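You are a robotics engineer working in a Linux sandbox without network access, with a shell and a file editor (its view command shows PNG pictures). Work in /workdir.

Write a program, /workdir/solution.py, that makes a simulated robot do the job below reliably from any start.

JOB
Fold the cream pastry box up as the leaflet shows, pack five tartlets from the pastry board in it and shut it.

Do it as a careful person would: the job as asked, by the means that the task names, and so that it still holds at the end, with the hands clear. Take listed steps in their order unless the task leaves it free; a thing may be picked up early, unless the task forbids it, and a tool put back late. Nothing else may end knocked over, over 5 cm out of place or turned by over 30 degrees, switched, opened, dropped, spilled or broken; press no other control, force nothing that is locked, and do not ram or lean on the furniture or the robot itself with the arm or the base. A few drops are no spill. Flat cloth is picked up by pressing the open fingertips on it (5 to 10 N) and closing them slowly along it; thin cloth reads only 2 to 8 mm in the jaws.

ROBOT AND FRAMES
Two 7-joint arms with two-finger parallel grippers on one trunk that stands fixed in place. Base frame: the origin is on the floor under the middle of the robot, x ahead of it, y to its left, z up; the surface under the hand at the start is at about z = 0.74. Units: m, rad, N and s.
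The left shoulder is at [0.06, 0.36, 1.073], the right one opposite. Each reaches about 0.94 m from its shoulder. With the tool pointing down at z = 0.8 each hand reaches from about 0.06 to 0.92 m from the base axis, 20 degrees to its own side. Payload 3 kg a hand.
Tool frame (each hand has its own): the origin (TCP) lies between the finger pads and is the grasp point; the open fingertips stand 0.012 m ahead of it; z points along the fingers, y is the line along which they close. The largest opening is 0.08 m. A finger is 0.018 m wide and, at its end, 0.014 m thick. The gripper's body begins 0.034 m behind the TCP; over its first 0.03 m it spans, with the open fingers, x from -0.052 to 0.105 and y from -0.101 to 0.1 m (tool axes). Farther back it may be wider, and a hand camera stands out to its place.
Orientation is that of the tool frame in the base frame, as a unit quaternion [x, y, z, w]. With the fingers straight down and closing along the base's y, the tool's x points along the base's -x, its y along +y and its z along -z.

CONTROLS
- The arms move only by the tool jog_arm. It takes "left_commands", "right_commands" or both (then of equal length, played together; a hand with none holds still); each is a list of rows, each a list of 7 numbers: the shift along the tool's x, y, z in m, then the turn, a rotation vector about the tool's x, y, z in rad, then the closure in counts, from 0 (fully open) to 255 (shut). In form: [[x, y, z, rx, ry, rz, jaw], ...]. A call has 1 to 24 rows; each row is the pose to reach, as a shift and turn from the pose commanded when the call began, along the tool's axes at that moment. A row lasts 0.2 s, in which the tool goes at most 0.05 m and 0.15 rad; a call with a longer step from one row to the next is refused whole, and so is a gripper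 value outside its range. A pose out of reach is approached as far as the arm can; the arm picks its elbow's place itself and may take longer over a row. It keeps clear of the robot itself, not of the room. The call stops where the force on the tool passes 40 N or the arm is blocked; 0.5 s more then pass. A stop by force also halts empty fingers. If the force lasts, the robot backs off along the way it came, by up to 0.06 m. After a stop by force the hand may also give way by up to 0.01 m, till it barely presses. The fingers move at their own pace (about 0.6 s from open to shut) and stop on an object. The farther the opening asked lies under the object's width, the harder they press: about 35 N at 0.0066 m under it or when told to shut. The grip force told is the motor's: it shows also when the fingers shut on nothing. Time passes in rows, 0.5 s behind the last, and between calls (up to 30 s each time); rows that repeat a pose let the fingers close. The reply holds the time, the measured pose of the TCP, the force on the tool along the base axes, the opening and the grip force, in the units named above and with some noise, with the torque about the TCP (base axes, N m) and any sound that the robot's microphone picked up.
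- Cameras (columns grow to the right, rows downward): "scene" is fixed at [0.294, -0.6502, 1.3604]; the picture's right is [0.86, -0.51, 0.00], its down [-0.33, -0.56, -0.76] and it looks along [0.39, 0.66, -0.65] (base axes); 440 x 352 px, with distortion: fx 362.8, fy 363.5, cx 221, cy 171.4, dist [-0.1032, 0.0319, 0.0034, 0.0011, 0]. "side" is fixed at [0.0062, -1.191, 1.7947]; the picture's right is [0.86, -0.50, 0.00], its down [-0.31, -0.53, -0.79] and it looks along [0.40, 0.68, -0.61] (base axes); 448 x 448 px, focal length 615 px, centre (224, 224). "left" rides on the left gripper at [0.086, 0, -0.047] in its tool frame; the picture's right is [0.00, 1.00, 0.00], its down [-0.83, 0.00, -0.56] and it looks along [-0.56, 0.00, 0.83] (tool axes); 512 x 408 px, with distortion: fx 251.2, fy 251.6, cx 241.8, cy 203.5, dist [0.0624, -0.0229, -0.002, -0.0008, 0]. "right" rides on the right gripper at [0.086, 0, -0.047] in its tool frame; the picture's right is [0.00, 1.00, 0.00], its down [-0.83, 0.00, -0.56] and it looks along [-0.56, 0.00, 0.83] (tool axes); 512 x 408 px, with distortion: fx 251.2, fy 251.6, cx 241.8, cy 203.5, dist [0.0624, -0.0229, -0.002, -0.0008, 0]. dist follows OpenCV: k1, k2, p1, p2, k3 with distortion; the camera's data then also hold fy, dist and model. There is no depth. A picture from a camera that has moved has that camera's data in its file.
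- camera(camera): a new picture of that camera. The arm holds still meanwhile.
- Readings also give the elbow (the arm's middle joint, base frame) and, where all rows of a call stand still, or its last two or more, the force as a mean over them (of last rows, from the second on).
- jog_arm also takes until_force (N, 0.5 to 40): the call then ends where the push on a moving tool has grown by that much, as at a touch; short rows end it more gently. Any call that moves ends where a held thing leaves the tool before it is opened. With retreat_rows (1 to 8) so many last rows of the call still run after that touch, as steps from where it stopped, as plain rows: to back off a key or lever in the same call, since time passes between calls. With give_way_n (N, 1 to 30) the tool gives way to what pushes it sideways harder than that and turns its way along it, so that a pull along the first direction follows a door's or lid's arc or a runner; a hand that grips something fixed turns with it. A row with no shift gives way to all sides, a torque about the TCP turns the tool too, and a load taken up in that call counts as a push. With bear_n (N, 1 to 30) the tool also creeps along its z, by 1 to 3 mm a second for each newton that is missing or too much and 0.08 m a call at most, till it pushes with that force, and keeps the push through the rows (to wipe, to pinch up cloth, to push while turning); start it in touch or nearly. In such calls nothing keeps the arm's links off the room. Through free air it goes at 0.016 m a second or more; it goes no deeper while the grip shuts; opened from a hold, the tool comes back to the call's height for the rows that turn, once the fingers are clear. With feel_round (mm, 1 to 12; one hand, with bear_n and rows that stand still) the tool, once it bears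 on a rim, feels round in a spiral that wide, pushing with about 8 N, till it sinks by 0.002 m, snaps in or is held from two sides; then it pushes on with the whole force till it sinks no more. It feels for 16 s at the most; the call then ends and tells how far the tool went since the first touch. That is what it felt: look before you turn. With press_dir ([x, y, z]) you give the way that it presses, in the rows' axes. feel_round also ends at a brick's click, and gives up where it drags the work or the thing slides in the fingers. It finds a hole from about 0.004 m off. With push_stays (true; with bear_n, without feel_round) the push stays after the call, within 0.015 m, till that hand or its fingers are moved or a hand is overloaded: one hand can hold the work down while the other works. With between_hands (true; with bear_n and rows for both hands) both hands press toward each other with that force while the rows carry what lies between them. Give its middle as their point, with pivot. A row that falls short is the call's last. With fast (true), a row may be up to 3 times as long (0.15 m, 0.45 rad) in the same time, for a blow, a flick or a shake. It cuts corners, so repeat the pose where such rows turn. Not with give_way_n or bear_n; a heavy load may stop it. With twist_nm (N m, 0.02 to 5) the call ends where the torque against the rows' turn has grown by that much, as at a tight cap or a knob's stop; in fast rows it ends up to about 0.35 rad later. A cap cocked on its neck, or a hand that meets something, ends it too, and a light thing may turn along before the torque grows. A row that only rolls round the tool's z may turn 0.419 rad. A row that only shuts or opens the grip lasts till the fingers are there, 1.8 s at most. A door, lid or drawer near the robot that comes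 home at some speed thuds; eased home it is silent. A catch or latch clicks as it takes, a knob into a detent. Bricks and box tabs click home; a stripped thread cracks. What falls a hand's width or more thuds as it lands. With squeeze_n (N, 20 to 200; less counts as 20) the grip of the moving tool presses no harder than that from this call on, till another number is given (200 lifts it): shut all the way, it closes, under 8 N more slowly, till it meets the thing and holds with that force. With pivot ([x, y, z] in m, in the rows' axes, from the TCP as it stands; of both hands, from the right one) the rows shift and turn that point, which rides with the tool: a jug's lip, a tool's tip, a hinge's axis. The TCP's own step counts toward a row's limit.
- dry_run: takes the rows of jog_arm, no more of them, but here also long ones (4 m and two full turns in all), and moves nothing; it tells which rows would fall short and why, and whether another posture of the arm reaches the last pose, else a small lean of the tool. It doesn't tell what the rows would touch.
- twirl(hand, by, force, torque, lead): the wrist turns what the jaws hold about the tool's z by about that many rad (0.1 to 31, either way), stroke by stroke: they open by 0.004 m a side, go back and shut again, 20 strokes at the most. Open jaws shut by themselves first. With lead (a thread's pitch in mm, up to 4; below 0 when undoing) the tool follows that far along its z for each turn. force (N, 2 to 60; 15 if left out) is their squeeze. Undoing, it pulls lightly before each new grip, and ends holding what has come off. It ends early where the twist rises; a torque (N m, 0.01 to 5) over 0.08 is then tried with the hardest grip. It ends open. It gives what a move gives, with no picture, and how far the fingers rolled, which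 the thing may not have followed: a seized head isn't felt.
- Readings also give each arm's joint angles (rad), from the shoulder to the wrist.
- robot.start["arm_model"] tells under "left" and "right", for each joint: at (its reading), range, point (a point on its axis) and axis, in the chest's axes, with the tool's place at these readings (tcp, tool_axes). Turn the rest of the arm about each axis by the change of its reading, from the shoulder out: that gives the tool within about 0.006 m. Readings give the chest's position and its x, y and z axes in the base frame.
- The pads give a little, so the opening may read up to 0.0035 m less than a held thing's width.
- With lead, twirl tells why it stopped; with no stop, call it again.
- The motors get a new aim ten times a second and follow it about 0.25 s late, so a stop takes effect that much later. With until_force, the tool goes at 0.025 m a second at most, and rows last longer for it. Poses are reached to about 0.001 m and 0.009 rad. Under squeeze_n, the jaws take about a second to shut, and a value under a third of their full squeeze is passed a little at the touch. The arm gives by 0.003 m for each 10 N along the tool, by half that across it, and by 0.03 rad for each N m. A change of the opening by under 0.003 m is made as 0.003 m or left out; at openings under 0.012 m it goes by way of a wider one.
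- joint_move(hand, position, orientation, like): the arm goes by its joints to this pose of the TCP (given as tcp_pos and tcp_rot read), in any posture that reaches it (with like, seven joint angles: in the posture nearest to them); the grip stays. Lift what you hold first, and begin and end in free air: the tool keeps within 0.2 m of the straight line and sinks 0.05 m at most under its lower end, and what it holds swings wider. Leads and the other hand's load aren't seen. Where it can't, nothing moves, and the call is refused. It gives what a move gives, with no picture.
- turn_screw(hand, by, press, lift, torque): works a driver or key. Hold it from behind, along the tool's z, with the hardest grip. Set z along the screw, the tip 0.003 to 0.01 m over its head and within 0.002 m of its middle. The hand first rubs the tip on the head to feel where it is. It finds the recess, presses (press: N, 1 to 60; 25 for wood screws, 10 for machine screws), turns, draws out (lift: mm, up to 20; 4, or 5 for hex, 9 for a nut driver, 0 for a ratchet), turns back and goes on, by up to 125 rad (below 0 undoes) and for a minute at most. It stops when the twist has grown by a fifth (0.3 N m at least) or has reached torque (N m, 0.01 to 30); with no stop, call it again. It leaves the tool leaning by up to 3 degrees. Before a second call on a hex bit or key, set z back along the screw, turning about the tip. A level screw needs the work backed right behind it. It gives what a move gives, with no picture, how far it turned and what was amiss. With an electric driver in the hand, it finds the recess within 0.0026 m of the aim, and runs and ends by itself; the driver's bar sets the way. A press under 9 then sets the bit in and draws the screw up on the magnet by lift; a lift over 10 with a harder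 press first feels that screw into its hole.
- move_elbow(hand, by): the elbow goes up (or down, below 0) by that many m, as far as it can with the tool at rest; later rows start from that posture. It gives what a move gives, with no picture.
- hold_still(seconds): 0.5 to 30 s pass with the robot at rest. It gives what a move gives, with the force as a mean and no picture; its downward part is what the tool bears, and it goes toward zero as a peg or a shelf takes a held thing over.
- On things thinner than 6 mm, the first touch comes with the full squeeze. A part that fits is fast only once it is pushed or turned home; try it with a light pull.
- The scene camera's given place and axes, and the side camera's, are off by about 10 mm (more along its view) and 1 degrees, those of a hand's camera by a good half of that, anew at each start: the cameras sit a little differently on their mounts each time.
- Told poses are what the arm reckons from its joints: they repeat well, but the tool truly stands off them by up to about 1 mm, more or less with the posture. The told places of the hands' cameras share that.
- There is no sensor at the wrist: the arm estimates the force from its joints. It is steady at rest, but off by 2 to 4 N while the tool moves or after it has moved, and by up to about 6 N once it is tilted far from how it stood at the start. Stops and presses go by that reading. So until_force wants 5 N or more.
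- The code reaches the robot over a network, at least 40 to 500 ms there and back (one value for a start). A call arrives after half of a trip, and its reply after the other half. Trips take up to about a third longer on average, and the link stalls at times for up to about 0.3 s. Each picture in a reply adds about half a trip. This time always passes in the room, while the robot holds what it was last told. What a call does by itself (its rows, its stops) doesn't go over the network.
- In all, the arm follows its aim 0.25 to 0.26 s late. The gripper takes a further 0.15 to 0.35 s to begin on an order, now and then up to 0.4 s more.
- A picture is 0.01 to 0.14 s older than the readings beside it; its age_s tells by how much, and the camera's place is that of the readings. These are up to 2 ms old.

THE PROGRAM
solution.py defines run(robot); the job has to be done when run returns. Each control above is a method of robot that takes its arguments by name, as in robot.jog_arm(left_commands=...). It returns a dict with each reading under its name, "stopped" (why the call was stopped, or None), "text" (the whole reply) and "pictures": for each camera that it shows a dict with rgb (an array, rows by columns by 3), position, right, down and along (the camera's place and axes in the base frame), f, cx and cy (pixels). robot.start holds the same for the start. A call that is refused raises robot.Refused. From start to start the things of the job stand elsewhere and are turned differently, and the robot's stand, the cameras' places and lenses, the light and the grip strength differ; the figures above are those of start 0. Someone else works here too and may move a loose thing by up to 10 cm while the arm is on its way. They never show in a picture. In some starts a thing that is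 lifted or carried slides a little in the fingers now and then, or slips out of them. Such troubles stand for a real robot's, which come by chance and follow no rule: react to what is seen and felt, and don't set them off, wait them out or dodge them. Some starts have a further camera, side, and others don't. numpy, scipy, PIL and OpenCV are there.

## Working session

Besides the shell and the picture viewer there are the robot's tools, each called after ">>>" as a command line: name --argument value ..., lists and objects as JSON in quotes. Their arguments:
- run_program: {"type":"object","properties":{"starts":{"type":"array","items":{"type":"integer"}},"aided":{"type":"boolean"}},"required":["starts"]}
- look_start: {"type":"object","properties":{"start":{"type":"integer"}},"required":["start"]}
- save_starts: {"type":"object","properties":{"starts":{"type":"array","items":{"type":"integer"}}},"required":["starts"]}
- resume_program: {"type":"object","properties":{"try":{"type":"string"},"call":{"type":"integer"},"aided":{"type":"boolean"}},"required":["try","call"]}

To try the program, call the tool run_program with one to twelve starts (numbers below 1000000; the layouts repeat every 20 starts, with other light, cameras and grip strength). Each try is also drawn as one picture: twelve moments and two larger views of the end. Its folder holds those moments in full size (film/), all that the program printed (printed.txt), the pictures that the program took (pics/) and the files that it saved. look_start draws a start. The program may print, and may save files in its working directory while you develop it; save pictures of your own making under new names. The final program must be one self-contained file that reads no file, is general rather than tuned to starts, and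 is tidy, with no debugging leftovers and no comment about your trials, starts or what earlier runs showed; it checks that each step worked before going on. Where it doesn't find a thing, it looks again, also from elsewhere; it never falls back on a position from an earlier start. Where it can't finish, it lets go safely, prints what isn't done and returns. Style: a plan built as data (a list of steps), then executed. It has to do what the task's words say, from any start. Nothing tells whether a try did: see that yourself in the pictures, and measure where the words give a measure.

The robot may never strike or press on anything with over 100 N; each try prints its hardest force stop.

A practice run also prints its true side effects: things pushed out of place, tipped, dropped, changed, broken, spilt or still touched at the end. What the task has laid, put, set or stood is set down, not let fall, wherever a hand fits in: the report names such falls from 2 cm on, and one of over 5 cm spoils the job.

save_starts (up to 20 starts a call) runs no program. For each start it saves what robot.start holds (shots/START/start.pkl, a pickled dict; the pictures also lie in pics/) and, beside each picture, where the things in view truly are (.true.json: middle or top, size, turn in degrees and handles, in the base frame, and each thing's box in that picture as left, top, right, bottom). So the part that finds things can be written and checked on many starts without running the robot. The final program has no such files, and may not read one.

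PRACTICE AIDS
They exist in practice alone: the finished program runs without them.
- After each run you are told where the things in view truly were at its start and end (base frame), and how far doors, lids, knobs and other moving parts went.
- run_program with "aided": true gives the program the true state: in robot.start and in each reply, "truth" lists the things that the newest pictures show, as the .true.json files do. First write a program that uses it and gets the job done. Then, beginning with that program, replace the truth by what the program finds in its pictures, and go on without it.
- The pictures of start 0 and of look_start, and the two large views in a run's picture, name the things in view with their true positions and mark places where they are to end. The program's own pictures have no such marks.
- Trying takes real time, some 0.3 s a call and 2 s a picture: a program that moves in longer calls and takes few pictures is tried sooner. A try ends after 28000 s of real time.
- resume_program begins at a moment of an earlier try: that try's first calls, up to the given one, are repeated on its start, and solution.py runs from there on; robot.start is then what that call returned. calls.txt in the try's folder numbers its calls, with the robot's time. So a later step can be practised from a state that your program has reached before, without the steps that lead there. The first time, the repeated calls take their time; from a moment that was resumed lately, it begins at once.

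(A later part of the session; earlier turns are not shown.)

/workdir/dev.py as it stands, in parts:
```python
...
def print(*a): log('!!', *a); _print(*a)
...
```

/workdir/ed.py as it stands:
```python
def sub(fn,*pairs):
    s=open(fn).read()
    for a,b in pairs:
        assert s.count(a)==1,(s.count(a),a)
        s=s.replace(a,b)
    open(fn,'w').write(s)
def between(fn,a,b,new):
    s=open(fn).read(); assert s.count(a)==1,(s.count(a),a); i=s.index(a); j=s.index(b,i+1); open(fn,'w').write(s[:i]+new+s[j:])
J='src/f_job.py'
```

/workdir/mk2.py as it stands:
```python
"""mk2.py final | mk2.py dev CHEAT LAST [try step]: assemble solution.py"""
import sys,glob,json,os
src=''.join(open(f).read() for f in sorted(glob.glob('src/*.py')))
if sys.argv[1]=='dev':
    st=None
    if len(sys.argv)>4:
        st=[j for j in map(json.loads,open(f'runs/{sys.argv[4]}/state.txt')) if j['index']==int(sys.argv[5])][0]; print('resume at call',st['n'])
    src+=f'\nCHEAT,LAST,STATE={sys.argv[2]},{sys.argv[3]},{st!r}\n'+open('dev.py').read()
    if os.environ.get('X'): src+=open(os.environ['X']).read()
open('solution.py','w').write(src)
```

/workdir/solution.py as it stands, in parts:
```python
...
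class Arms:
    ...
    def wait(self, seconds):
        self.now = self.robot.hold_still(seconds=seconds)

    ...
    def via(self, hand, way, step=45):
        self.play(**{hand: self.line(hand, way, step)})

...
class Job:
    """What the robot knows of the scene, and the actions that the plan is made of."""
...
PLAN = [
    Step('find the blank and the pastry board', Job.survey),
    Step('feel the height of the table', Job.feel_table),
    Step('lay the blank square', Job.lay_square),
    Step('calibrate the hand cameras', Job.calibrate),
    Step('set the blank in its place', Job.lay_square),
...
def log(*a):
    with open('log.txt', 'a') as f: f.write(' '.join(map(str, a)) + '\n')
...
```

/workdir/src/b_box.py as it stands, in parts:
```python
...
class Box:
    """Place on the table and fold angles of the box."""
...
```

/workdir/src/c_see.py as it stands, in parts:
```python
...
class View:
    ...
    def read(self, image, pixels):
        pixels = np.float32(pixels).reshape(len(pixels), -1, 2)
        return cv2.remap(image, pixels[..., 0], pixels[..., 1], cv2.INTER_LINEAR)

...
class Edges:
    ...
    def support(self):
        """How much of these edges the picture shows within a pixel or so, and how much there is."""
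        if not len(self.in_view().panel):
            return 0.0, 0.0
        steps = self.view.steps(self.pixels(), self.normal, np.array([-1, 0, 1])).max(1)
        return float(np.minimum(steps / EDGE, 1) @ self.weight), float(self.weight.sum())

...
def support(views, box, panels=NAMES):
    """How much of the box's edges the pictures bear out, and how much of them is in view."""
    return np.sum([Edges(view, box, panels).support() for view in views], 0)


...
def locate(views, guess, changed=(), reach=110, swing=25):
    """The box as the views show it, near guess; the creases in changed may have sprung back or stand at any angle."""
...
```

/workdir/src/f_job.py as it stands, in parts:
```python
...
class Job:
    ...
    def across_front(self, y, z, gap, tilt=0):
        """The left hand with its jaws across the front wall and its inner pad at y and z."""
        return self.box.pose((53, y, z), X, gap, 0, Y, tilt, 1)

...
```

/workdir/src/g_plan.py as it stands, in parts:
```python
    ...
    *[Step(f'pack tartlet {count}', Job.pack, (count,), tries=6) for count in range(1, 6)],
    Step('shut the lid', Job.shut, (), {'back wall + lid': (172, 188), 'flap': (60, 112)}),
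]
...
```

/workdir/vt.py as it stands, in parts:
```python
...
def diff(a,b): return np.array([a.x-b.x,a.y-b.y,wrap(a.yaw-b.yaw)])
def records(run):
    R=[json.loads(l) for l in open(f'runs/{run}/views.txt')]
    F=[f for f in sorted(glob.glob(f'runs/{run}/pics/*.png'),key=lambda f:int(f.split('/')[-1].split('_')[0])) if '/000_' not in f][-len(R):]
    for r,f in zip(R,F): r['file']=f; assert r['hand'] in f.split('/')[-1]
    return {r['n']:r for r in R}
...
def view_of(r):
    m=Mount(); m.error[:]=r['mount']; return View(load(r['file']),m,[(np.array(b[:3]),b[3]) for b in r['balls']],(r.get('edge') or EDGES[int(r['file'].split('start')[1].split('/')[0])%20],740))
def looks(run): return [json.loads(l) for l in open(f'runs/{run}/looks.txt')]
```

```bash
cd /workdir && cat src/c_see.py src/d_table.py
```

```text
# ---------------------------------------------------------------------------
# Seeing the box: its cut edges are matched to the edges in hand-camera pictures
# ---------------------------------------------------------------------------

SLOTS = [[(s * 36, -69.7), (s * 71, -69.7), (s * 71, -65.2), (s * 36, -65.2)] for s in (1, -1)]
# Colours: weights of log red, green and blue, and a floor that keeps shadows from counting.
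PALE = (-1, 0, 2), 12  # card is paler than wood and than its own cut edges
WARM = (1, 0, -1), 40  # wood is warmer than the floor
GOLDEN = (0.3, 0.7, -1), 8  # pastry is more golden than wood or card
LIGHT = (1, 0, 0), 12  # the board is lighter than the table
EDGE = 0.06  # step of paleness per pixel that counts as a full edge
BINS = 12  # directions of edges told apart


def outward(outline):
    """Corners of an outline, its sides as vectors, and their outward normals."""
    corners = np.array(outline, float)
    sides = np.roll(corners, -1, 0) - corners
    normals = sides[:, ::-1] * (1, -1) / np.linalg.norm(sides, axis=1)[:, None]
    return corners, sides, normals * np.sign(((corners - corners.mean(0)) * normals).sum(1))[:, None]


def edge_marks():
    """Points along the card's free edges: panel, x, y, outward normal, and the fold that hides it while flat."""
    marks = []
    for panel, (name, (parent, _, outline)) in enumerate(PANELS.items()):
        creases = [(NAMES.index(child), np.array(o[:2])) for child, (p, _, o) in PANELS.items() if p == name]
        creases += [(panel, np.array(outline[:2]))] if parent else []
        for shape, sign in [(outline, 1)] + [(slot, -1) for slot in SLOTS if not parent]:
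            for corner, side, normal in zip(*outward(shape)):
                count = int(norm(side) / 5)
                for point in corner + side * (np.arange(count)[:, None] + 0.5) / max(count, 1):
                    on = [fold for fold, (a, b) in creases if norm(point - a) + norm(point - b) < norm(a - b) + 1e-3]
                    marks.append((panel, *point, *(sign * normal), on[0] if on else 0))
    return np.array(marks)


MARKS = edge_marks()
SHAPES = [outward(outline) for _, _, outline in PANELS.values()]


class Mount:
    """How a hand camera sits off its nominal place: a shift and a turn in its own axes."""

    def __init__(self):
        self.error = np.zeros(6)

    def add(self, key, amount):
        self.error[key] += amount


class View:
    """One picture, freed of distortion. Balls (centre, radius) cover the robot's own parts in it.

    brink is x and z of the table's near edge: the floor beyond it may be paler or darker than the card.
    """

    def __init__(self, picture, mount, balls=(), brink=None):
        self.mount = mount
        self.told_place = 1000 * np.array(picture['position'])
        self.told_axes = np.column_stack([picture['right'], picture['down'], picture['along']])
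        self.focal = np.array([picture['f'], picture.get('fy', picture['f'])])
        self.centre = np.array([picture['cx'], picture['cy']])
        lens = np.block([[np.diag(self.focal), self.centre[:, None]], [Z]])
        self.size = np.array(picture['rgb'].shape[1::-1])
        u, v = cv2.initUndistortRectifyMap(lens, np.array(picture.get('dist', [0.0] * 5), float), None, lens,
                                           self.size.tolist(), cv2.CV_32FC1)
        self.rgb = cv2.remap(np.float32(picture['rgb']), u, v, cv2.INTER_CUBIC, borderMode=cv2.BORDER_REPLICATE)
        self.clear = (np.minimum(u, v) > 3) & (u < self.size[0] - 4) & (v < self.size[1] - 4)
        rays = self.rays(np.dstack(np.meshgrid(*map(np.arange, self.size)))).astype(np.float32)
        for middle, radius in balls:
            offset = np.float32(middle - self.place)
            self.clear &= rays @ offset < np.sqrt(max(offset @ offset - radius ** 2, 0))
        self.floor = np.zeros(self.clear.shape, np.float32)
        if brink:
            self.floor += rays[..., 0] * (self.place[2] - brink[1]) < rays[..., 2] * (self.place[0] - brink[0])
        paleness = cv2.GaussianBlur(self.colour(*PALE), (0, 0), 0.7)
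        self.slope = np.dstack([cv2.Scharr(paleness, -1, 1, 0), cv2.Scharr(paleness, -1, 0, 1)]) / 32
        self.slope *= self.clear[..., None]

    @property
    def place(self):
        return self.told_place + self.told_axes @ self.mount.error[:3]

    @property
    def axes(self):
        return self.told_axes @ Rotation.from_rotvec(self.mount.error[3:], degrees=True).as_matrix()

    def colour(self, weights, floor):
        return np.log(np.maximum(self.rgb, 0) + floor) @ np.float32(weights)

    def pixels(self, points):
        seen = (points - self.place) @ self.axes
        return seen[..., :2] / np.maximum(seen[..., 2:], 1) * self.focal + self.centre

    def rays(self, pixels):
        flat = (pixels - self.centre) / self.focal
        rays = np.concatenate([flat, np.ones_like(flat[..., :1])], -1) @ self.axes.T
        return rays / np.linalg.norm(rays, axis=-1, keepdims=True)

    def ground(self, pixels, height):
        """Where these pixels lie on a level plane."""
        rays = self.rays(np.asarray(pixels, float))
        return self.place + rays * (height - self.place[2]) / np.minimum(rays[..., 2:], -1e-3)

    def read(self, image, pixels):
        pixels = np.float32(pixels).reshape(len(pixels), -1, 2)
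        return cv2.remap(image, pixels[..., 0], pixels[..., 1], cv2.INTER_LINEAR)

    def shows(self, pixels):
        u, v = np.clip(np.rint(pixels), 0, self.size - 1).astype(int).T
        return self.clear[v, u]

    def steps(self, pixels, normals, offsets):
        """Strength of the edges that rise along the normals, at these offsets from the pixels."""
        slope = self.read(self.slope, pixels[:, None] + offsets[:, None] * normals[:, None])
        across = (slope * normals[:, None]).sum(-1)
        across = np.maximum(across, -across * self.read(self.floor, pixels))
        return across * np.clip(5 * across / (np.linalg.norm(slope, axis=-1) + 1e-6) - 3.7, 0, 1)

    def answers(self, spread):
        """For each direction, how well an edge within spread pixels beats chance."""
        maps, length = [], np.linalg.norm(self.slope, axis=-1) + 1e-6
        disc = cv2.getStructuringElement(cv2.MORPH_ELLIPSE, (2 * spread + 1,) * 2)
        for angle in np.arange(BINS) * 360 / BINS:
            across = self.slope @ np.float32([cos(angle), sin(angle)])
            across = np.maximum(across, -across * self.floor)
            near = cv2.dilate(np.clip(across / EDGE, 0, 1) * (across > 0.92 * length), disc)
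            near = cv2.GaussianBlur(near, (0, 0), spread / 2)
            maps.append((near - 0.2 - 0.5 * cv2.blur(near, (45, 45))) * self.clear)
        return np.array(maps)


class Edges:
    """The box's edges that a view should show. Each rises from dark to pale along its normal."""

    def __init__(self, view, box, panels=NAMES):
        rots, shifts = box.panels()
        eyes = np.einsum('nji,nj->ni', rots, view.place - shifts)
        folds = np.abs([90, *box.folds.values()])
        marks = MARKS[(folds[MARKS[:, 5].astype(int)] > 50) & np.isin(MARKS[:, 0], [NAMES.index(p) for p in panels])]
        panel = marks[:, 0].astype(int)
        face = np.outer(np.sign(eyes[panel, 2]), Z)
        middle, out = (np.column_stack([marks[:, i:i + 2], 0 * panel]) for i in (1, 3))
        sight = eyes[panel] - middle
        sight /= np.linalg.norm(sight, axis=1)[:, None]
        strip = ((sight * out).sum(1) > 0.45) & (marks[:, 5] == 0)
        rim = (np.abs(sight[:, 2]) > 0.08) & (((sight * out).sum(1) < 0) | (marks[:, 5] == 0))
        self.view, self.box = view, box
        self.panel = np.r_[panel[rim], panel[strip]]
        self.local = np.r_[(middle + face * CARD / 2)[rim], (middle - face * CARD / 2)[strip]]
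        self.weight = np.r_[np.where(marks[rim, 5] == 0, 1, 0.5), np.full(strip.sum(), 0.5)]
        along, pale = np.cross(np.r_[out[rim], out[strip]], Z), np.r_[-out[rim], -face[strip]]
        points = self.points()
        pixels = view.pixels(points)
        along, pale = (view.pixels(points + np.einsum('nij,nj->ni', rots[self.panel], d)) - pixels
                       for d in (along, pale))
        normal = along[:, ::-1] * (1, -1) / (np.linalg.norm(along, axis=1)[:, None] + 1e-9)
        self.normal = normal * np.sign((normal * pale).sum(1))[:, None]
        self.weight *= np.clip(np.linalg.norm(along, axis=1) * 2, 0, 1)
        self.keep(~self.hidden(points, rots, shifts, eyes))

    def keep(self, which):
        self.panel, self.local, self.weight, self.normal = (
            a[which] for a in (self.panel, self.local, self.weight, self.normal))
        return self

    def hidden(self, points, rots, shifts, eyes):
        hidden = np.zeros(len(points), bool)
        for panel, (corners, _, normals) in enumerate(SHAPES):
            local, eye = (points - shifts[panel]) @ rots[panel], eyes[panel]
            share = (np.sign(eye[2]) * CARD / 2 - local[:, 2]) / (eye[2] - local[:, 2] + 1e-9)
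            hit = (local + share[:, None] * (eye - local))[:, :2]
            inside = (hit @ normals.T - (corners * normals).sum(1) < 0.3).all(1)
            hidden |= inside & (share > 1e-3) & (share < 1) & (self.panel != panel)
        return hidden

    def points(self):
        rots, shifts = self.box.panels()
        return np.einsum('nij,nj->ni', rots[self.panel], self.local) + shifts[self.panel]

    def pixels(self):
        return self.view.pixels(self.points())

    def in_view(self):
        return self.keep(self.view.shows(self.pixels()))

    def support(self):
        """How much of these edges the picture shows within a pixel or so, and how much there is."""
        if not len(self.in_view().panel):
            return 0.0, 0.0
        steps = self.view.steps(self.pixels(), self.normal, np.array([-1, 0, 1])).max(1)
        return float(np.minimum(steps / EDGE, 1) @ self.weight), float(self.weight.sum())

    def lock_on(self, radius):
        """Pairs each edge point with the picture's edge across it."""
        self.target = np.zeros((0, 2))
        if not len(self.in_view().panel):
            return self
        offsets, pixels = np.arange(-radius, radius + 0.1, 0.25), self.pixels()
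        steps = self.view.steps(pixels, self.normal, offsets)
        peak = (steps >= np.roll(steps, 1, 1)) & (steps >= np.roll(steps, -1, 1)) & (np.abs(offsets) < radius)
        merit = peak * np.tanh(steps / EDGE) * np.exp(-0.7 * (offsets / radius) ** 2)
        found = merit.max(1) > 0.2
        self.target = (pixels + offsets[merit.argmax(1), None] * self.normal)[found]
        self.weight = self.weight * merit.max(1)
        return self.keep(found)

    def misses(self):
        return ((self.pixels() - self.target) * self.normal).sum(1)


def search(views, box, reach, swing, step, panels=NAMES):
    """The best place for the box within reach and swing of where it is thought to be."""
    line = np.arange(-reach, reach + 0.1, step)
    shifts = np.array([(x, y, 0) for x in line for y in line])
    totals, yaws = [], box.yaw + np.linspace(-swing, swing, 1 + 2 * int(np.ceil(2.5 * swing / step)))
    answers = [view.answers(int(np.clip(0.7 * step * view.focal[0] / norm(view.place - box.origin), 1, 6)))
               for view in views]
    for yaw in yaws:
        total = np.zeros(len(shifts))
        for view, answer in zip(views, answers):
            edges = Edges(view, Box(box.x, box.y, yaw, box.table, box.folds), panels)
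            edges.keep(slice(None, None, 1 + len(edges.panel) * len(shifts) // 400000))
            seen = np.float32((edges.points() - view.place) @ view.axes) + np.float32(shifts @ view.axes)[:, None]
            depth = np.maximum(seen[..., 2], 1)
            u, v = (np.clip(seen[..., i] / depth * np.float32(view.focal[i]) + np.float32(view.centre[i] + 0.5),
                            0, view.size[i] - 1).astype(np.int32) for i in (0, 1))
            bins = np.rint(np.arctan2(*edges.normal.T[::-1]) * BINS / (2 * np.pi)).astype(int) % BINS
            total += answer[bins, v, u] @ edges.weight
        totals.append(total)
    i, j = np.unravel_index(np.argmax(totals), np.shape(totals))
    return Box(box.x + shifts[j, 0], box.y + shifts[j, 1], yaws[i], box.table, box.folds)


def solve(edges, slack, scale):
    """One round of robust least squares. slack lists what may move: (owner, key, expected error)."""
    weight = np.concatenate([e.weight for e in edges]) / 2
    misses, slopes = np.concatenate([e.misses() for e in edges]), []
    for owner, key, _ in slack:
        owner.add(key, 0.01)
        slopes.append((np.concatenate([e.misses() for e in edges]) - misses) / 0.01)
        owner.add(key, -0.01)
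    slopes, change = np.transpose(slopes), np.zeros(len(slack))
    for _ in range(6):
        trusted = slopes.T * weight / (1 + ((misses + slopes @ change) / scale) ** 2) ** 2
        change = -np.linalg.solve(trusted @ slopes + np.diag([error ** -2.0 for _, _, error in slack]),
                                  trusted @ misses)
    for (owner, key, _), amount in zip(slack, change):
        owner.add(key, amount)


def refine(views, box, slack, panels=NAMES, radii=(4, 3, 2, 2)):
    for radius in radii:
        solve([Edges(view, box, panels).lock_on(radius) for view in views], slack, 0.3 * radius)


def loose(box):
    return [(box, 'x', 20), (box, 'y', 20), (box, 'yaw', 10)]


def support(views, box, panels=NAMES):
    """How much of the box's edges the pictures bear out, and how much of them is in view."""
    return np.sum([Edges(view, box, panels).support() for view in views], 0)


def merit(views, box, panels=NAMES):
    return support(views, box, panels) @ (1, -0.4)


def hand_balls(place, axes, gap, elbow=None):
    """Balls that cover a hand's fingers; with the elbow's place, also its body and forearm."""
    balls = [((0, s * (gap / 2 + y), z), r) for s in (1, -1)
             for y, z, r in ((8, 5, 16), (10, -6, 17), (16, -17, 18), (20, -28, 19), (20, -38, 20))]
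    if elbow is None:
        return [(place + axes @ p, r) for p, r in balls]
    balls += [((0, y, -65), 42) for y in (-70, -35, 0, 35, 70)]
    balls += [((-35, 0, -58), 28), ((88, 0, -64), 24), ((55, 0, -80), 16), ((0, 0, -130), 58), ((0, 0, -200), 62)]
    wrist = place - 230 * axes[:, 2]
    return [(place + axes @ p, r) for p, r in balls] + [(p, 85) for p in np.linspace(wrist, elbow, 6)]


def family(names):
    """These panels and all that hang on them."""
    found = set(names)
    for name, (parent, _, _) in PANELS.items():
        found |= {name} if parent in found else set()
    return [name for name in NAMES if name in found]


def scan(views, box, name, angles, doubt):
    """Sets one crease to the angle that the pictures bear out best; each degree of change costs doubt."""
    before, panels, merits = box.folds[name], family([name]), []
    for angle in angles:
        box.folds[name] = angle
        merits.append(merit(views, box, panels) - doubt * abs(angle - before))
    box.folds[name] = float(angles[np.argmax(merits)])


def fit_folds(views, box, changed):
    locked = TRAY if box.is_tray and 'inner wall' not in changed else {}
    box.folds.update(locked)
    bent = [name for name in CREASES if name in changed or (box.folds[name] > 2 and name not in locked)]
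    for name in bent:
        if name in changed:
            scan(views, box, name, np.arange(0, 112, 3), 0.08)
        else:
            scan(views, box, name, box.folds[name] + np.arange(-12, 13, 3), 0.4)
    refine(views, box, loose(box) + [(box, name, 2 if name in changed else 0.7) for name in bent], radii=(3, 2, 2))
    return box


def locate(views, guess, changed=(), reach=110, swing=25):
    """The box as the views show it, near guess; the creases in changed may have sprung back or stand at any angle."""
    steady = [name for name in NAMES if name not in family(changed)]
    guesses, boxes = [guess], []
    if len(changed) > 1:
        guesses.append(guess.copy())
        guesses[1].folds.update({name: SPRING * guess.folds[name] for name in changed})
    for guess in guesses:
        places = [search(views, box, 15, 5, 3, steady) for box in (guess, search(views, guess, reach, swing, 9, steady))]
        for box in places:
            refine(views, box, loose(box), steady)
        boxes.append(fit_folds(views, max(places, key=lambda box: merit(views, box, steady)), changed))
    return max(boxes, key=lambda box: merit(views, box))


def shown(views, box):
    found, expected = support(views, box)
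    return found > 0.45 * expected and found > 40


def adjust_mounts(views, box):
    """Fits the cameras' mounts to several views of the flat blank. Tells whether all of them then agree."""
    edges = [Edges(view, locate([view], box, reach=27, swing=5)).lock_on(3) for view in views]
    slack = loose(box) + [(mount, i, 3 if i < 3 else 0.3) for mount in {view.mount for view in views} for i in range(6)]
    for sighting in edges:
        sighting.box = box
    for scale in (50, 10):
        solve(edges, slack, scale)
    refine(views, box, slack)
    return all(np.median(np.abs(Edges(view, box).lock_on(4).misses())) < 0.8 and shown([view], box) for view in views)


# ---------------------------------------------------------------------------
# Seeing the table's edge, the pastry board and the tartlets
# ---------------------------------------------------------------------------

BOARD = (160, 250, 12)
TARTLET_RADIUS, TARTLET_HEIGHT = 25, 18


def from_above(view, colour, xs, ys, height):
    """A colour as it would lie on a level plane, by x and y; NaN where the view doesn't show it."""
    pixels = view.pixels(np.dstack([*np.meshgrid(xs, ys, indexing='ij'), np.full((len(xs), len(ys)), height)]))
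    values = view.read(view.colour(*colour), pixels)
    return np.where(view.read(np.float32(view.clear), pixels) > 0.99, values, np.nan)


def find_table_edge(view, table):
    """x of the table's near edge, where the grey floor gives way to wood."""
    xs = np.arange(300, 640, 2)
    warmth = from_above(view, WARM, xs, np.arange(-480, 200, 4), table)
    rise = np.nan_to_num(warmth[10:] - warmth[:-10])
    rises = np.clip(rise / 0.1, -1, 1).mean(1)
    if rises.max() < 0.3:
        raise Failed("the table's edge is not to be seen")
    return float(xs[5:-5][rises > 0.85 * rises.max()].mean())


def pastry_from_above(view, xs, ys, height):
    """From 0 to 1, how much the colour on a level plane is that of pastry: golden, and not in deep shadow."""
    golden, light = (from_above(view, colour, xs, ys, height) for colour in (GOLDEN, LIGHT))
    lit = cv2.dilate(np.nan_to_num(light - np.nanmedian(light), nan=-1), np.ones((7, 7)))
    return np.clip((golden - np.nanmedian(golden) - 0.25) / 0.5, 0, 1) * np.clip((lit + 0.5) / 0.3, 0, 1)


def find_tartlets(view, level):
    """Feet of the tartlets that stand at this level. The far part of a rim counts most: no wall shows there."""
    top, xs, ys = level + TARTLET_HEIGHT, np.arange(380, 920, 1.5), np.arange(-350, 560, 1.5)
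    pastry, places = pastry_from_above(view, xs, ys, top), np.dstack(np.meshgrid(xs, ys, indexing='ij'))

    def mean(image, weights, sizes):
        return cv2.filter2D(np.float32(np.nan_to_num(image)), -1, np.float32(weights / sizes.sum()))

    x, y = np.mgrid[-24:25, -24:25] * 1.5
    radii = np.hypot(x, y) + 1e-6
    disc = radii < TARTLET_RADIUS
    inner, outer = (np.clip(1 - np.abs(radii - TARTLET_RADIUS - d) / 4, 0, 1) / radii for d in (-4, 4))
    away = (places - view.place[:2]) / (view.place[2] - top)
    slant = np.linalg.norm(away, axis=-1)
    even, along_x, along_y = (mean(pastry, (inner - outer) * part, inner) for part in (1, x / radii, y / radii))
    fit = even + (away[..., 0] * along_x + away[..., 1] * along_y) / np.maximum(slant, 0.77)
    fit *= (mean(~np.isnan(pastry), disc, disc) > 0.9) & (mean(pastry, disc, disc) > 0.5) & (slant < 1.8)
    found = []
    while fit.max() > 0.33:
        near = np.linalg.norm(places - places[np.unravel_index(fit.argmax(), fit.shape)], axis=-1)
        found.append(np.array([*places[(fit > 0.9 * fit.max()) & (near < 10)].mean(0), level]))
        fit[near < 42] = 0
    return found


def find_board(view, middle, reach):
    """Corners of the pastry board: a rectangle near middle that is lighter than its surroundings."""
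    light, line = view.colour(*LIGHT), range(-reach, reach + 1, 5)
    corners = np.array([(-1, -1), (1, -1), (1, 1), (-1, 1)]) * BOARD[:2] / 2
    rim = np.array([(*(corner + side * share), 0, *normal, 0) for corner, side, normal in zip(*outward(corners))
                    for share in np.linspace(0.05, 0.95, 12)])
    places = middle + [(x, y, 0) for x in line for y in line]
    merits = []
    for yaw in range(0, 180, 3):
        inner, outer = (view.read(light, view.pixels(places[:, None] + (rim[:, :3] + d * rim[:, 3:]) @ turn(Z, -yaw)))
                        for d in (-5, 5))
        merits.append(np.clip((inner - outer) / 0.15, -1, 1).mean(1))
    i, j = np.unravel_index(np.argmax(merits), np.shape(merits))
    if merits[i][j] < 0.4:
        raise Failed('the pastry board is not to be seen')
    return places[j] + corners @ turn(Z, -3 * i)[:2]
```

```bash
cd /workdir && cat > v19.py <<'E'
exec(open('vt.py').read())
def short(n): return ''.join(w[0] for w in n.split()).upper() if ' ' in n else n
for run in sys.argv[1:]:
  R=records(run)
  for l in looks(run):
    if not l['changed'] or 'shut' not in l['step']: continue
    V=[view_of(R[n]) for n in l['views']]; T=Box(**l['true']); t=time.time()
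    g=Box(**l['guess']); g.folds.update({'back wall':90,'lid':90,'flap':86})
    b=locate(V,g,['back wall','lid','flap'],122,25); s=support(V,b)
    print(run[4:],l['views'],np.round(diff(b,T),1),f'{s[0]/s[1]:.2f}/{s[0]:.0f}',*[f'{short(n)}={b.folds[n]:.0f}/{T.folds[n]:.0f}' for n in ('back wall','lid','flap')],f'{time.time()-t:.1f}s')
E
python3 v19.py 058_start68 058_start55 058_start46 058_start59 057_start41 057_start44
```

```text
start68 [406, 407] [ 0.7 -0.   0.9] 0.90/403 BW=89/87 lid=91/92 flap=77/87 2.4s
start68 [409, 410] [0.6 0.  0.9] 0.88/416 BW=89/87 lid=91/92 flap=77/87 2.3s
start68 [445, 446] [ 1.1 -0.5  0.9] 0.86/419 BW=89/87 lid=92/93 flap=76/86 2.2s
start55 [421, 422] [ 1.7 -0.5 -0.1] 0.91/409 BW=89/87 lid=92/92 flap=77/87 2.2s
start46 [429, 430] [-0.5 -0.4 -0.2] 0.87/415 BW=89/87 lid=92/93 flap=76/87 2.3s
start59 [418, 419] [-0.3  0.9  0.2] 0.86/397 BW=87/87 lid=93/93 flap=76/87 2.1s
start41 [416, 417] [ 1.3  1.1 -0.1] 0.88/404 BW=88/87 lid=93/94 flap=75/86 2.2s
start44 [414, 415] [-0.1  0.3  0.8] 0.86/423 BW=87/88 lid=95/94 flap=64/85 2.2s
```

```bash
cd /workdir && python3 - <<'E'
from ed import *
sub('src/g_plan.py',("'flap': (60, 112)","'flap': (55, 117)"))
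E
for s in 49 72 56 42; do head -3 runs/058_start$s/log.txt | grep -o "|(.*" | head -1; done; ls shots | head -30 | tr '\n' ' '
```

```text
|(681 -176 182)
|(698 -251 187)
|(557 -168 165)
|(658 -160 180)
0 1 10 11 12 13 14 15 16 17 18 19 2 3 4 5 6 7 8 9 
```

```bash
cd /workdir && cat > tmp/x_force.py <<'E'

_sq, _tuck, _survey = Job.squeeze_double_wall, Job.tuck_flap, Job.survey
FORCE = {(681, -176): 's', (698, -251): 'f', (557, -168): 's', (658, -160): 'f'}
def f_survey(self):
    T = self.robot.true
    if not hasattr(self, 'force'): self.force = FORCE[min(FORCE, key=lambda k: np.hypot(k[0] - T.x, k[1] - T.y))]; log('force', self.force)
    _survey(self)
def f_sq(self):
    if self.attempt or self.force != 'f': return _sq(self)
    for point in ((-49, 12, 27), (-52, 8, 24), (-57, 8, 19)):
        self.arms.via('left', [self.across_front(*point)] * 2, 4)
    self.arms.wait(3)
    self.arms.via('left', [self.across_front(-56, 10, 29)] * 2, 4)
    self.arms.via('left', [self.across_front(-56, 80, 29)], 20)
def f_tuck(self):
    if self.attempt or self.force != 's': _tuck(self)
Job.squeeze_double_wall, Job.tuck_flap = f_sq, f_tuck
PLAN[0] = PLAN[0]._replace(action=f_survey)
E
X=tmp/x_force.py python3 mk2.py dev 0 26 && python3 -c "import ast;ast.parse(open('solution.py').read())"
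```

```text
(no output)
```

>>> run_program --starts '[49,72,56,42]' --aided true

```text
start 49: the program ran to its end; ended at 852 s after 415 calls; force stops 0; side effects: none; picture: runs/059_start49/film.png
truly, at the start (base frame, m): cream pastry box middle [0.681, -0.176, 0.741], turned -178.0 degrees; tartlet middle [0.738, 0.223, 0.761], turned 89.0 degrees; cream pastry box inside top [0.681, -0.177, 0.743], turned -178.0 degrees; tartlet middle [0.741, 0.133, 0.761], turned 139.0 degrees; tartlet middle [0.813, 0.187, 0.761], turned 64.0 degrees; tartlet middle [0.662, 0.26, 0.761], turned 114.0 degrees; tartlet middle [0.665, 0.169, 0.761], turned 164.0 degrees; cream pastry box right back ear middle [0.565, -0.278, 0.741], turned to 0.0 degrees (shut 90.0, open 0.0); cream pastry box right side middle [0.56, -0.181, 0.741], turned to 0.0 degrees (shut 90.0, open 0.0); cream pastry box back wall middle [0.685, -0.274, 0.741], turned to -0.0 degrees (shut 90.0, open 0.0); cream pastry box right lid wing middle [0.579, -0.374, 0.741], turned to 0.0 degrees (shut 90.0, open 0.0); cream pastry box lid middle [0.689, -0.367, 0.741], turned to 0.0 degrees (shut 90.0, open 0.0); pastry board middle [0.72, 0.187, 0.746], turned 64.0 degrees; cream pastry box right front ear middle [0.556, -0.081, 0.741], turned to -0.0 degrees (shut 90.0, open 0.0); cream pastry box front wall middle [0.676, -0.077, 0.741], turned to -0.0 degrees (shut 90.0, open 0.0); cream pastry box left back ear middle [0.805, -0.268, 0.741], turned to 0.0 degrees (shut 90.0, open 0.0)
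truly, at the end (base frame, m): cream pastry box middle [0.62, -0.06, 0.741], turned 180.0 degrees; tartlet middle [0.579, -0.101, 0.752], turned 34.0 degrees; cream pastry box inside top [0.62, -0.061, 0.743], turned 180.0 degrees; tartlet middle [0.663, -0.101, 0.752], turned 92.0 degrees; tartlet middle [0.579, -0.028, 0.752], turned 12.0 degrees; tartlet middle [0.663, -0.029, 0.752], turned 67.0 degrees; tartlet middle [0.623, -0.063, 0.752], turned 78.0 degrees; pastry board middle [0.72, 0.187, 0.746], turned 64.0 degrees; cream pastry box wall top middle [0.62, 0.011, 0.79], turned to 83.3 degrees (shut 90.0, open 0.0); cream pastry box front wall middle [0.62, 0.015, 0.766], turned to 89.4 degrees (shut 90.0, open 0.0); cream pastry box inner wall middle [0.62, 0.008, 0.767], turned to 95.8 degrees (shut 90.0, open 0.0); cream pastry box lid flap middle [0.62, 0.003, 0.77], turned to 87.1 degrees (shut 90.0, open 0.0); cream pastry box right front ear middle [0.553, 0.011, 0.765], turned to 89.6 degrees (shut 90.0, open 0.0); cream pastry box left front ear middle [0.688, 0.011, 0.766], turned to 89.6 degrees (shut 90.0, open 0.0); cream pastry box lid middle [0.62, -0.067, 0.79], turned to 92.5 degrees (shut 90.0, open 0.0); cream pastry box back wall middle [0.62, -0.135, 0.766], turned to 87.3 degrees (shut 90.0, open 0.0)
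truly, parts that move: cream pastry box right back ear turns from 90 (shut) to 0 (open) degrees: 0 at the start, -0.4 to 156.4 on the way, 89.4 at the end; cream pastry box right side turns from 90 (shut) to 0 (open) degrees: 0 at the start, -0.8 to 134.6 on the way, 90.4 at the end; cream pastry box back wall turns from 90 (shut) to 0 (open) degrees: -0 at the start, -0.5 to 90.6 on the way, 87.3 at the end; cream pastry box right lid wing turns from 90 (shut) to 0 (open) degrees: 0 at the start, 0 to 151.4 on the way, 88.3 at the end; cream pastry box lid turns from 90 (shut) to 0 (open) degrees: 0 at the start, -0.2 to 92.5 on the way, 92.5 at the end; cream pastry box right front ear turns from 90 (shut) to 0 (open) degrees: -0 at the start, -0.5 to 152.4 on the way, 89.6 at the end; cream pastry box front wall turns from 90 (shut) to 0 (open) degrees: -0 at the start, -0 to 91.2 on the way, 89.4 at the end; cream pastry box left back ear turns from 90 (shut) to 0 (open) degrees: 0 at the start, -2.4 to 156.5 on the way, 89.4 at the end
shut the lid: the back wall + lid rests at 102 degrees, the flap rests at 46 degrees

start 72: the program ran to its end; ended at 796 s after 430 calls; force stops 0; side effects: none; picture: runs/059_start72/film.png
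truly, at the start (base frame, m): cream pastry box middle [0.698, -0.251, 0.741], turned -173.0 degrees; tartlet middle [0.824, 0.092, 0.761], turned 23.0 degrees; cream pastry box inside top [0.698, -0.253, 0.743], turned -173.0 degrees; tartlet middle [0.745, 0.136, 0.761], turned 98.0 degrees; tartlet middle [0.822, 0.008, 0.761], turned -2.0 degrees; tartlet middle [0.826, 0.176, 0.761], turned 48.0 degrees; tartlet middle [0.743, 0.052, 0.761], turned 73.0 degrees; cream pastry box right back ear middle [0.591, -0.363, 0.741], turned to 0.0 degrees (shut 90.0, open 0.0); cream pastry box right side middle [0.578, -0.266, 0.741], turned to 0.0 degrees (shut 90.0, open 0.0); cream pastry box right lid wing middle [0.613, -0.458, 0.741], turned to 0.0 degrees (shut 90.0, open 0.0); cream pastry box back wall middle [0.71, -0.348, 0.741], turned to -0.0 degrees (shut 90.0, open 0.0); cream pastry box right front ear middle [0.565, -0.167, 0.741], turned to -0.0 degrees (shut 90.0, open 0.0); cream pastry box lid middle [0.722, -0.441, 0.741], turned to 0.0 degrees (shut 90.0, open 0.0); cream pastry box front wall middle [0.685, -0.153, 0.741], turned to -0.0 degrees (shut 90.0, open 0.0); cream pastry box wall top middle [0.682, -0.126, 0.741], turned to -0.0 degrees (shut 90.0, open 0.0); cream pastry box inner wall middle [0.678, -0.1, 0.741], turned to 0.0 degrees (shut 90.0, open 0.0)
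truly, at the end (base frame, m): cream pastry box middle [0.623, -0.119, 0.741], turned -179.0 degrees; tartlet middle [0.581, -0.161, 0.752], turned 30.0 degrees; cream pastry box inside top [0.623, -0.121, 0.743], turned -179.0 degrees; tartlet middle [0.663, -0.16, 0.752], turned 11.0 degrees; tartlet middle [0.579, -0.086, 0.752], turned -25.0 degrees; tartlet middle [0.661, -0.085, 0.752], turned -44.0 degrees; tartlet middle [0.829, 0.009, 0.761], turned 0.0 degrees; cream pastry box lid flap middle [0.625, -0.386, 0.791], turned to 45.5 degrees (shut 90.0, open 0.0); cream pastry box lid middle [0.624, -0.308, 0.761], turned to 5.7 degrees (shut 90.0, open 0.0); cream pastry box right lid wing middle [0.532, -0.308, 0.779], turned to 89.2 degrees (shut 90.0, open 0.0); cream pastry box left lid wing middle [0.717, -0.307, 0.779], turned to 88.9 degrees (shut 90.0, open 0.0); cream pastry box back wall middle [0.624, -0.217, 0.744], turned to 6.2 degrees (shut 90.0, open 0.0); cream pastry box right back ear middle [0.554, -0.192, 0.765], turned to 86.3 degrees (shut 90.0, open 0.0); cream pastry box left back ear middle [0.693, -0.189, 0.766], turned to 90.5 degrees (shut 90.0, open 0.0); cream pastry box wall top middle [0.622, -0.048, 0.79], turned to 80.7 degrees (shut 90.0, open 0.0); pastry board middle [0.789, 0.093, 0.746], turned 0.0 degrees
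truly, parts that move: cream pastry box right back ear turns from 90 (shut) to 0 (open) degrees: 0 at the start, -1.2 to 154.3 on the way, 86.3 at the end; cream pastry box right side turns from 90 (shut) to 0 (open) degrees: 0 at the start, -1.5 to 135.2 on the way, 91.1 at the end; cream pastry box right lid wing turns from 90 (shut) to 0 (open) degrees: 0 at the start, 0 to 151.9 on the way, 89.2 at the end; cream pastry box back wall turns from 90 (shut) to 0 (open) degrees: -0 at the start, -0.7 to 6.2 on the way, 6.2 at the end; cream pastry box right front ear turns from 90 (shut) to 0 (open) degrees: -0 at the start, -1.2 to 152.3 on the way, 89.6 at the end; cream pastry box lid turns from 90 (shut) to 0 (open) degrees: 0 at the start, -0.3 to 38.8 on the way, 5.7 at the end; cream pastry box front wall turns from 90 (shut) to 0 (open) degrees: -0 at the start, -0 to 91.2 on the way, 89.5 at the end; cream pastry box wall top turns from 90 (shut) to 0 (open) degrees: -0 at the start, -0 to 97.7 on the way, 80.7 at the end
raise the front wall and roll the inner wall over: the front wall rests at 52 degrees, the wall top + inner wall rests at 95 degrees
pack tartlet 5: no tartlet is to be seen
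pack tartlet 5: no tartlet is to be seen
pack tartlet 5: no tartlet is to be seen
pack tartlet 5: no tartlet is to be seen
pack tartlet 5: no tartlet is to be seen
pack tartlet 5: no tartlet is to be seen
Not done: pack tartlet 5

start 56: the program ran to its end; ended at 790 s after 419 calls; force stops 0; side effects: none; picture: runs/059_start56/film.png
truly, at the start (base frame, m): cream pastry box middle [0.557, -0.168, 0.741], turned 165.0 degrees; tartlet middle [0.731, 0.139, 0.761], turned -36.0 degrees; cream pastry box inside top [0.557, -0.17, 0.743], turned 165.0 degrees; tartlet middle [0.563, 0.127, 0.761], turned -86.0 degrees; tartlet middle [0.647, 0.133, 0.761], turned -61.0 degrees; tartlet middle [0.599, 0.21, 0.761], turned -11.0 degrees; tartlet middle [0.683, 0.216, 0.761], turned 14.0 degrees; cream pastry box back wall middle [0.531, -0.263, 0.741], turned to -0.0 degrees (shut 90.0, open 0.0); cream pastry box right side middle [0.441, -0.136, 0.741], turned to 0.0 degrees (shut 90.0, open 0.0); cream pastry box front wall middle [0.583, -0.073, 0.741], turned to -0.0 degrees (shut 90.0, open 0.0); cream pastry box left side middle [0.673, -0.2, 0.741], turned to 0.0 degrees (shut 90.0, open 0.0); cream pastry box right back ear middle [0.415, -0.231, 0.741], turned to 0.0 degrees (shut 90.0, open 0.0); cream pastry box wall top middle [0.59, -0.047, 0.741], turned to -0.0 degrees (shut 90.0, open 0.0); cream pastry box left back ear middle [0.647, -0.294, 0.741], turned to 0.0 degrees (shut 90.0, open 0.0); cream pastry box right front ear middle [0.467, -0.04, 0.741], turned to -0.0 degrees (shut 90.0, open 0.0); cream pastry box inner wall middle [0.597, -0.021, 0.741], turned to 0.0 degrees (shut 90.0, open 0.0)
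truly, at the end (base frame, m): cream pastry box middle [0.579, -0.05, 0.741], turned -176.0 degrees; tartlet middle [0.54, -0.095, 0.752], turned -147.0 degrees; cream pastry box inside top [0.579, -0.052, 0.743], turned -176.0 degrees; tartlet middle [0.624, -0.09, 0.752], turned -77.0 degrees; tartlet middle [0.534, -0.022, 0.752], turned -126.0 degrees; tartlet middle [0.619, -0.016, 0.752], turned -59.0 degrees; tartlet middle [0.579, -0.056, 0.752], turned -13.0 degrees; pastry board middle [0.644, 0.173, 0.746], turned -86.0 degrees; cream pastry box wall top middle [0.575, 0.021, 0.79], turned to 87.3 degrees (shut 90.0, open 0.0); cream pastry box front wall middle [0.574, 0.024, 0.766], turned to 89.4 degrees (shut 90.0, open 0.0); cream pastry box left front ear middle [0.642, 0.025, 0.765], turned to 89.6 degrees (shut 90.0, open 0.0); cream pastry box lid flap middle [0.575, 0.012, 0.773], turned to 87.9 degrees (shut 90.0, open 0.0); cream pastry box inner wall middle [0.575, 0.017, 0.766], turned to 91.8 degrees (shut 90.0, open 0.0); cream pastry box right front ear middle [0.507, 0.016, 0.765], turned to 89.6 degrees (shut 90.0, open 0.0); cream pastry box lid middle [0.579, -0.058, 0.791], turned to 91.5 degrees (shut 90.0, open 0.0); cream pastry box left lid wing middle [0.672, -0.048, 0.773], turned to 88.6 degrees (shut 90.0, open 0.0)
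truly, parts that move: cream pastry box back wall turns from 90 (shut) to 0 (open) degrees: -0 at the start, -0.5 to 90.5 on the way, 87.2 at the end; cream pastry box right side turns from 90 (shut) to 0 (open) degrees: 0 at the start, 0 to 135.6 on the way, 90.2 at the end; cream pastry box front wall turns from 90 (shut) to 0 (open) degrees: -0 at the start, -0 to 91.1 on the way, 89.4 at the end; cream pastry box left side turns from 90 (shut) to 0 (open) degrees: 0 at the start, 0 to 135.4 on the way, 90.1 at the end; cream pastry box right back ear turns from 90 (shut) to 0 (open) degrees: 0 at the start, -1.7 to 154.5 on the way, 89.4 at the end; cream pastry box wall top turns from 90 (shut) to 0 (open) degrees: -0 at the start, -0 to 98.1 on the way, 87.3 at the end; cream pastry box left back ear turns from 90 (shut) to 0 (open) degrees: 0 at the start, -1.4 to 154.1 on the way, 89.4 at the end; cream pastry box right front ear turns from 90 (shut) to 0 (open) degrees: -0 at the start, -1.6 to 152.7 on the way, 89.6 at the end
shut the lid: the back wall + lid rests at 105 degrees, the flap rests at 38 degrees

start 42: the program ran to its end; ended at 866 s after 409 calls; force stops 0; side effects: none; picture: runs/059_start42/film.png
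truly, at the start (base frame, m): cream pastry box middle [0.658, -0.16, 0.741], turned -180.0 degrees; tartlet middle [0.653, 0.28, 0.761], turned -178.0 degrees; cream pastry box inside top [0.659, -0.161, 0.743], turned -180.0 degrees; tartlet middle [0.686, 0.357, 0.761], turned 157.0 degrees; tartlet middle [0.743, 0.287, 0.761], turned -128.0 degrees; tartlet middle [0.62, 0.203, 0.761], turned -153.0 degrees; tartlet middle [0.71, 0.21, 0.761], turned -103.0 degrees; cream pastry box front wall middle [0.658, -0.061, 0.741], turned to -0.0 degrees (shut 90.0, open 0.0); cream pastry box wall top middle [0.658, -0.034, 0.741], turned to -0.0 degrees (shut 90.0, open 0.0); cream pastry box inner wall middle [0.657, -0.007, 0.741], turned to -0.0 degrees (shut 90.0, open 0.0); cream pastry box right side middle [0.538, -0.161, 0.741], turned to 0.0 degrees (shut 90.0, open 0.0); cream pastry box right front ear middle [0.537, -0.061, 0.741], turned to -0.0 degrees (shut 90.0, open 0.0); cream pastry box back wall middle [0.659, -0.258, 0.741], turned to -0.0 degrees (shut 90.0, open 0.0); cream pastry box left side middle [0.779, -0.159, 0.741], turned to 0.0 degrees (shut 90.0, open 0.0); cream pastry box left front ear middle [0.778, -0.059, 0.741], turned to -0.0 degrees (shut 90.0, open 0.0); cream pastry box right back ear middle [0.539, -0.258, 0.741], turned to 0.0 degrees (shut 90.0, open 0.0)
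truly, at the end (base frame, m): cream pastry box middle [0.578, -0.079, 0.741], turned -179.0 degrees; tartlet middle [0.536, -0.122, 0.752], turned 103.0 degrees; cream pastry box inside top [0.578, -0.081, 0.743], turned -179.0 degrees; tartlet middle [0.621, -0.12, 0.752], turned 101.0 degrees; tartlet middle [0.535, -0.049, 0.752], turned 68.0 degrees; tartlet middle [0.619, -0.047, 0.752], turned -149.0 degrees; tartlet middle [0.578, -0.081, 0.752], turned -121.0 degrees; pastry board middle [0.69, 0.264, 0.746], turned 157.0 degrees; cream pastry box wall top middle [0.576, -0.008, 0.79], turned to 87.2 degrees (shut 90.0, open 0.0); cream pastry box front wall middle [0.576, -0.005, 0.766], turned to 89.4 degrees (shut 90.0, open 0.0); cream pastry box left front ear middle [0.644, -0.007, 0.765], turned to 89.6 degrees (shut 90.0, open 0.0); cream pastry box inner wall middle [0.576, -0.012, 0.766], turned to 91.9 degrees (shut 90.0, open 0.0); cream pastry box lid flap middle [0.577, -0.017, 0.77], turned to 86.9 degrees (shut 90.0, open 0.0); cream pastry box right front ear middle [0.509, -0.01, 0.766], turned to 89.6 degrees (shut 90.0, open 0.0); cream pastry box back wall middle [0.58, -0.155, 0.766], turned to 87.3 degrees (shut 90.0, open 0.0); cream pastry box left back ear middle [0.649, -0.149, 0.765], turned to 89.4 degrees (shut 90.0, open 0.0)
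truly, parts that move: cream pastry box front wall turns from 90 (shut) to 0 (open) degrees: -0 at the start, -0 to 91.2 on the way, 89.4 at the end; cream pastry box wall top turns from 90 (shut) to 0 (open) degrees: -0 at the start, -0 to 98.1 on the way, 87.2 at the end; cream pastry box inner wall turns from 90 (shut) to 0 (open) degrees: -0 at the start, -0 to 108.9 on the way, 91.9 at the end; cream pastry box right side turns from 90 (shut) to 0 (open) degrees: 0 at the start, 0 to 134.4 on the way, 89.7 at the end; cream pastry box right front ear turns from 90 (shut) to 0 (open) degrees: -0 at the start, -0.3 to 151.8 on the way, 89.6 at the end; cream pastry box back wall turns from 90 (shut) to 0 (open) degrees: -0 at the start, -0.4 to 90.5 on the way, 87.3 at the end; cream pastry box left side turns from 90 (shut) to 0 (open) degrees: 0 at the start, 0 to 136 on the way, 90.1 at the end; cream pastry box left front ear turns from 90 (shut) to 0 (open) degrees: -0 at the start, -2 to 151.8 on the way, 89.6 at the end
raise the front wall and roll the inner wall over: the front wall rests at 52 degrees, the wall top + inner wall rests at 97 degrees
```

```bash
cd /workdir
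for s in 49 72; do echo START $s; grep -A400 "== 13" runs/059_start$s/log.txt | awk '/== 15/{exit}1' | grep -v "^#.*\(roll_inner\|raise_front\|fold_front\)" | tail -24 | cut -c1-170; done; grep -A60 "== 25" runs/059_start72/log.txt | head -24 | cut -c1-200
```

```text
START 49
  look d=(0.7 -0.3 -0.2) s=0.81/263 FW=45/43
#191 395s through:2 l e[-0.9  1.4  2.7] F[ 1 -2  7] g26.4/2.2 |(579 -111 181) IW=56
#192 396s through:2 l e[-0.4  0.9  1.8] F[-2 -2  5] g24.6/2.2 | FFE=90 FW=89 WT=94 IW=66 stopped in row 3 (left hand): the held thing left the tool; the commanded pose is
#193 398s through:2 l e[-0.3  0.5  1.6] F[ 0 -2  5] g24.4/1.9 |(579 -110 181)
#194 400s through:2 l e[-0.7  1.   2. ] g22.0/10.3 | WT=88 IW=74
#195 401s through:2 l e[-0.6  0.6  1.4] g17.2/15.9 |(578 -109 181) NS=88 WT=77 IW=92
#196 403s through:2 l g10.0/15.2 |(579 -110 181) WT=70 IW=109
#197 404s through:2 l g9.2/23.7 |(578 -110 181) WT=72
#198 405s through:2 l g9.2/24.3 |
#199 406s through:2 l e[-0.  -0.1  1.6] g9.4/5.2 |
#200 408s through:2 l g9.4/11.0 |(579 -110 181) WT=76 IW=104
#201 409s through:2 l | IW=102
#202 410s through:2 l |
#203 412s squeeze_double_wall:13 l |
#205 418s carry_out:14 l r |
  look d=(-0.0 0.3 -0.0) s=0.86/613 NS=88/89 FS=90/90 FFE=83/90 FW=85/90 WT=100/77 IW=90/102
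-- 13 ok attempts=1 NS=89 FS=90 FW=90 WT=77 IW=102
== 14 press the tabs into their slots (after call 207)
#208 422s press_tabs:5 l |
#209 424s press_tabs:6 l e[-0.4  1.6  9.2] F[ 6 -5 17] |(579 -111 181) FW=90 WT=82 IW=97 heard: click, click
#210 426s press_tabs:7 l |
#211 429s carry_out:14 l r |
  look d=(0.2 -0.5 -0.2) s=0.91/605 NS=89/89 FS=89/89 FW=85/89 WT=77/83 IW=102/96
-- 14 ok attempts=1 NS=89 FS=89 FW=89 WT=83 IW=96
START 72
#208 407s catch_inner_wall:6 l F[ 2 -6  4] g38.1/2.3 |(581 -120 184) NS=86 NFE=95 FW=91 WT=66 IW=44
#209 409s catch_inner_wall:7 l g33.3/0.8 |(582 -116 182) NS=89 NFE=89 FW=88 WT=84 IW=58
#210 410s through:2 l F[ 1 -1  5] g27.4/1.7 |(583 -117 182) WT=94 IW=61
#211 411s through:2 l e[-0.2  0.3  2.7] F[ 1 -1  8] g24.2/4.5 | FW=90 IW=63
#212 413s through:2 l e[-0.1  0.9  3. ] F[ 1 -1  9] g20.3/10.3 | WT=85 IW=79
#213 414s through:2 l e[-0.2  0.2  2.2] F[ 2 -1  4] g13.9/7.5 | WT=71 IW=102
#214 416s through:2 l g9.3/9.1 |(582 -117 182) IW=110
#215 417s through:2 l g9.1/43.6 |
#216 418s through:2 l g9.1/43.8 |
#217 420s through:2 l e[ 0.1 -0.1  1.8] g9.3/9.4 |
#218 421s through:2 l g9.3/19.3 |(583 -117 182) WT=76 IW=105
#219 423s through:2 l | IW=103
#220 424s through:2 l |
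#221 425s squeeze_double_wall:13 l |
#223 431s carry_out:14 l r |
  look d=(0.7 0.9 0.8) s=0.87/563 NS=87/89 FS=89/90 FW=88/90 WT=99/76 IW=89/102
-- 13 ok attempts=2 NS=89 FS=90 FW=90 WT=76 IW=102
== 14 press the tabs into their slots (after call 225)
#226 435s press_tabs:5 l |
#227 437s press_tabs:6 l e[-0.6  1.3  8. ] F[ 2 -1 15] | WT=81 IW=98 heard: click, click
#228 439s press_tabs:7 l |(583 -117 182)
#229 440s carry_out:14 l r |
  look d=(0.5 0.1 0.7) s=0.86/568 NS=90/89 FS=86/89 NFE=85/90 FW=86/90 WT=100/81 IW=90/98
-- 14 ok attempts=1 NS=89 FS=89 FW=90 WT=81 IW=98
== 25 pack tartlet 5 (after call 359)
#360 692s reach_tartlet:3 l e[ 7.6  6.6 -4.4] |(622 -119 181) left hand out of reach, approached as far as the arm can: row 8 (row 8: the arm is stretched; short by 0.011 m and 0.0 rad)
  tartlets in [[-42, -33], [-43, 42]] out 1 of 5 err [5 0 1] [4 0 1] [2 0 1]
#362 696s reach_tartlet:17 l e[-1.  -1.1 -1. ] |(623 -119 181)
  tartlets in [] out 1 of 5 err [0 1 1]
#364 697s reach_tartlet:17 l |
  tartlets in [] out 0 of 5 err
!! pack tartlet 5: no tartlet is to be seen
#366 699s let_go:2 still |
#367 700s let_go:11 l r |
#368 702s let_go:11 l r |
#369 704s let_go:11 l r |
#370 706s count_packed:1 l r |(623 -119 180)
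  look d=(-1.7 -0.6 0.2) s=0.85/285 WT=86/81 IW=94/98
  tartlets in [[44, 42], [-40, 42], [-39, -34], [45, -33]] out 0 of 5 err [0 0 1] [2 0 1] [2 2 1] [0 0 1]
#372 710s reach_tartlet:3 l |(622 -119 181)
  tartlets in [[-42, 41], [41, -33], [-40, -34], [30, 29]] out 1 of 5 err [4 1 1] [3 0 1] [3 1 1] [13 13  1] [1 0 1]
#374 713s reach_tartlet:17 l |(623 -119 181)
  tartlets in [] out 1 of 5 err [0 1 1]
#376 714s reach_tartlet:17 l |
  tartlets in [] out 0 of 5 err
!! pack tartlet 5: no tartlet is to be seen
#378 716s let_go:2 still |
#379 718s let_go:11 l F[ 2 -4  1] r |
```

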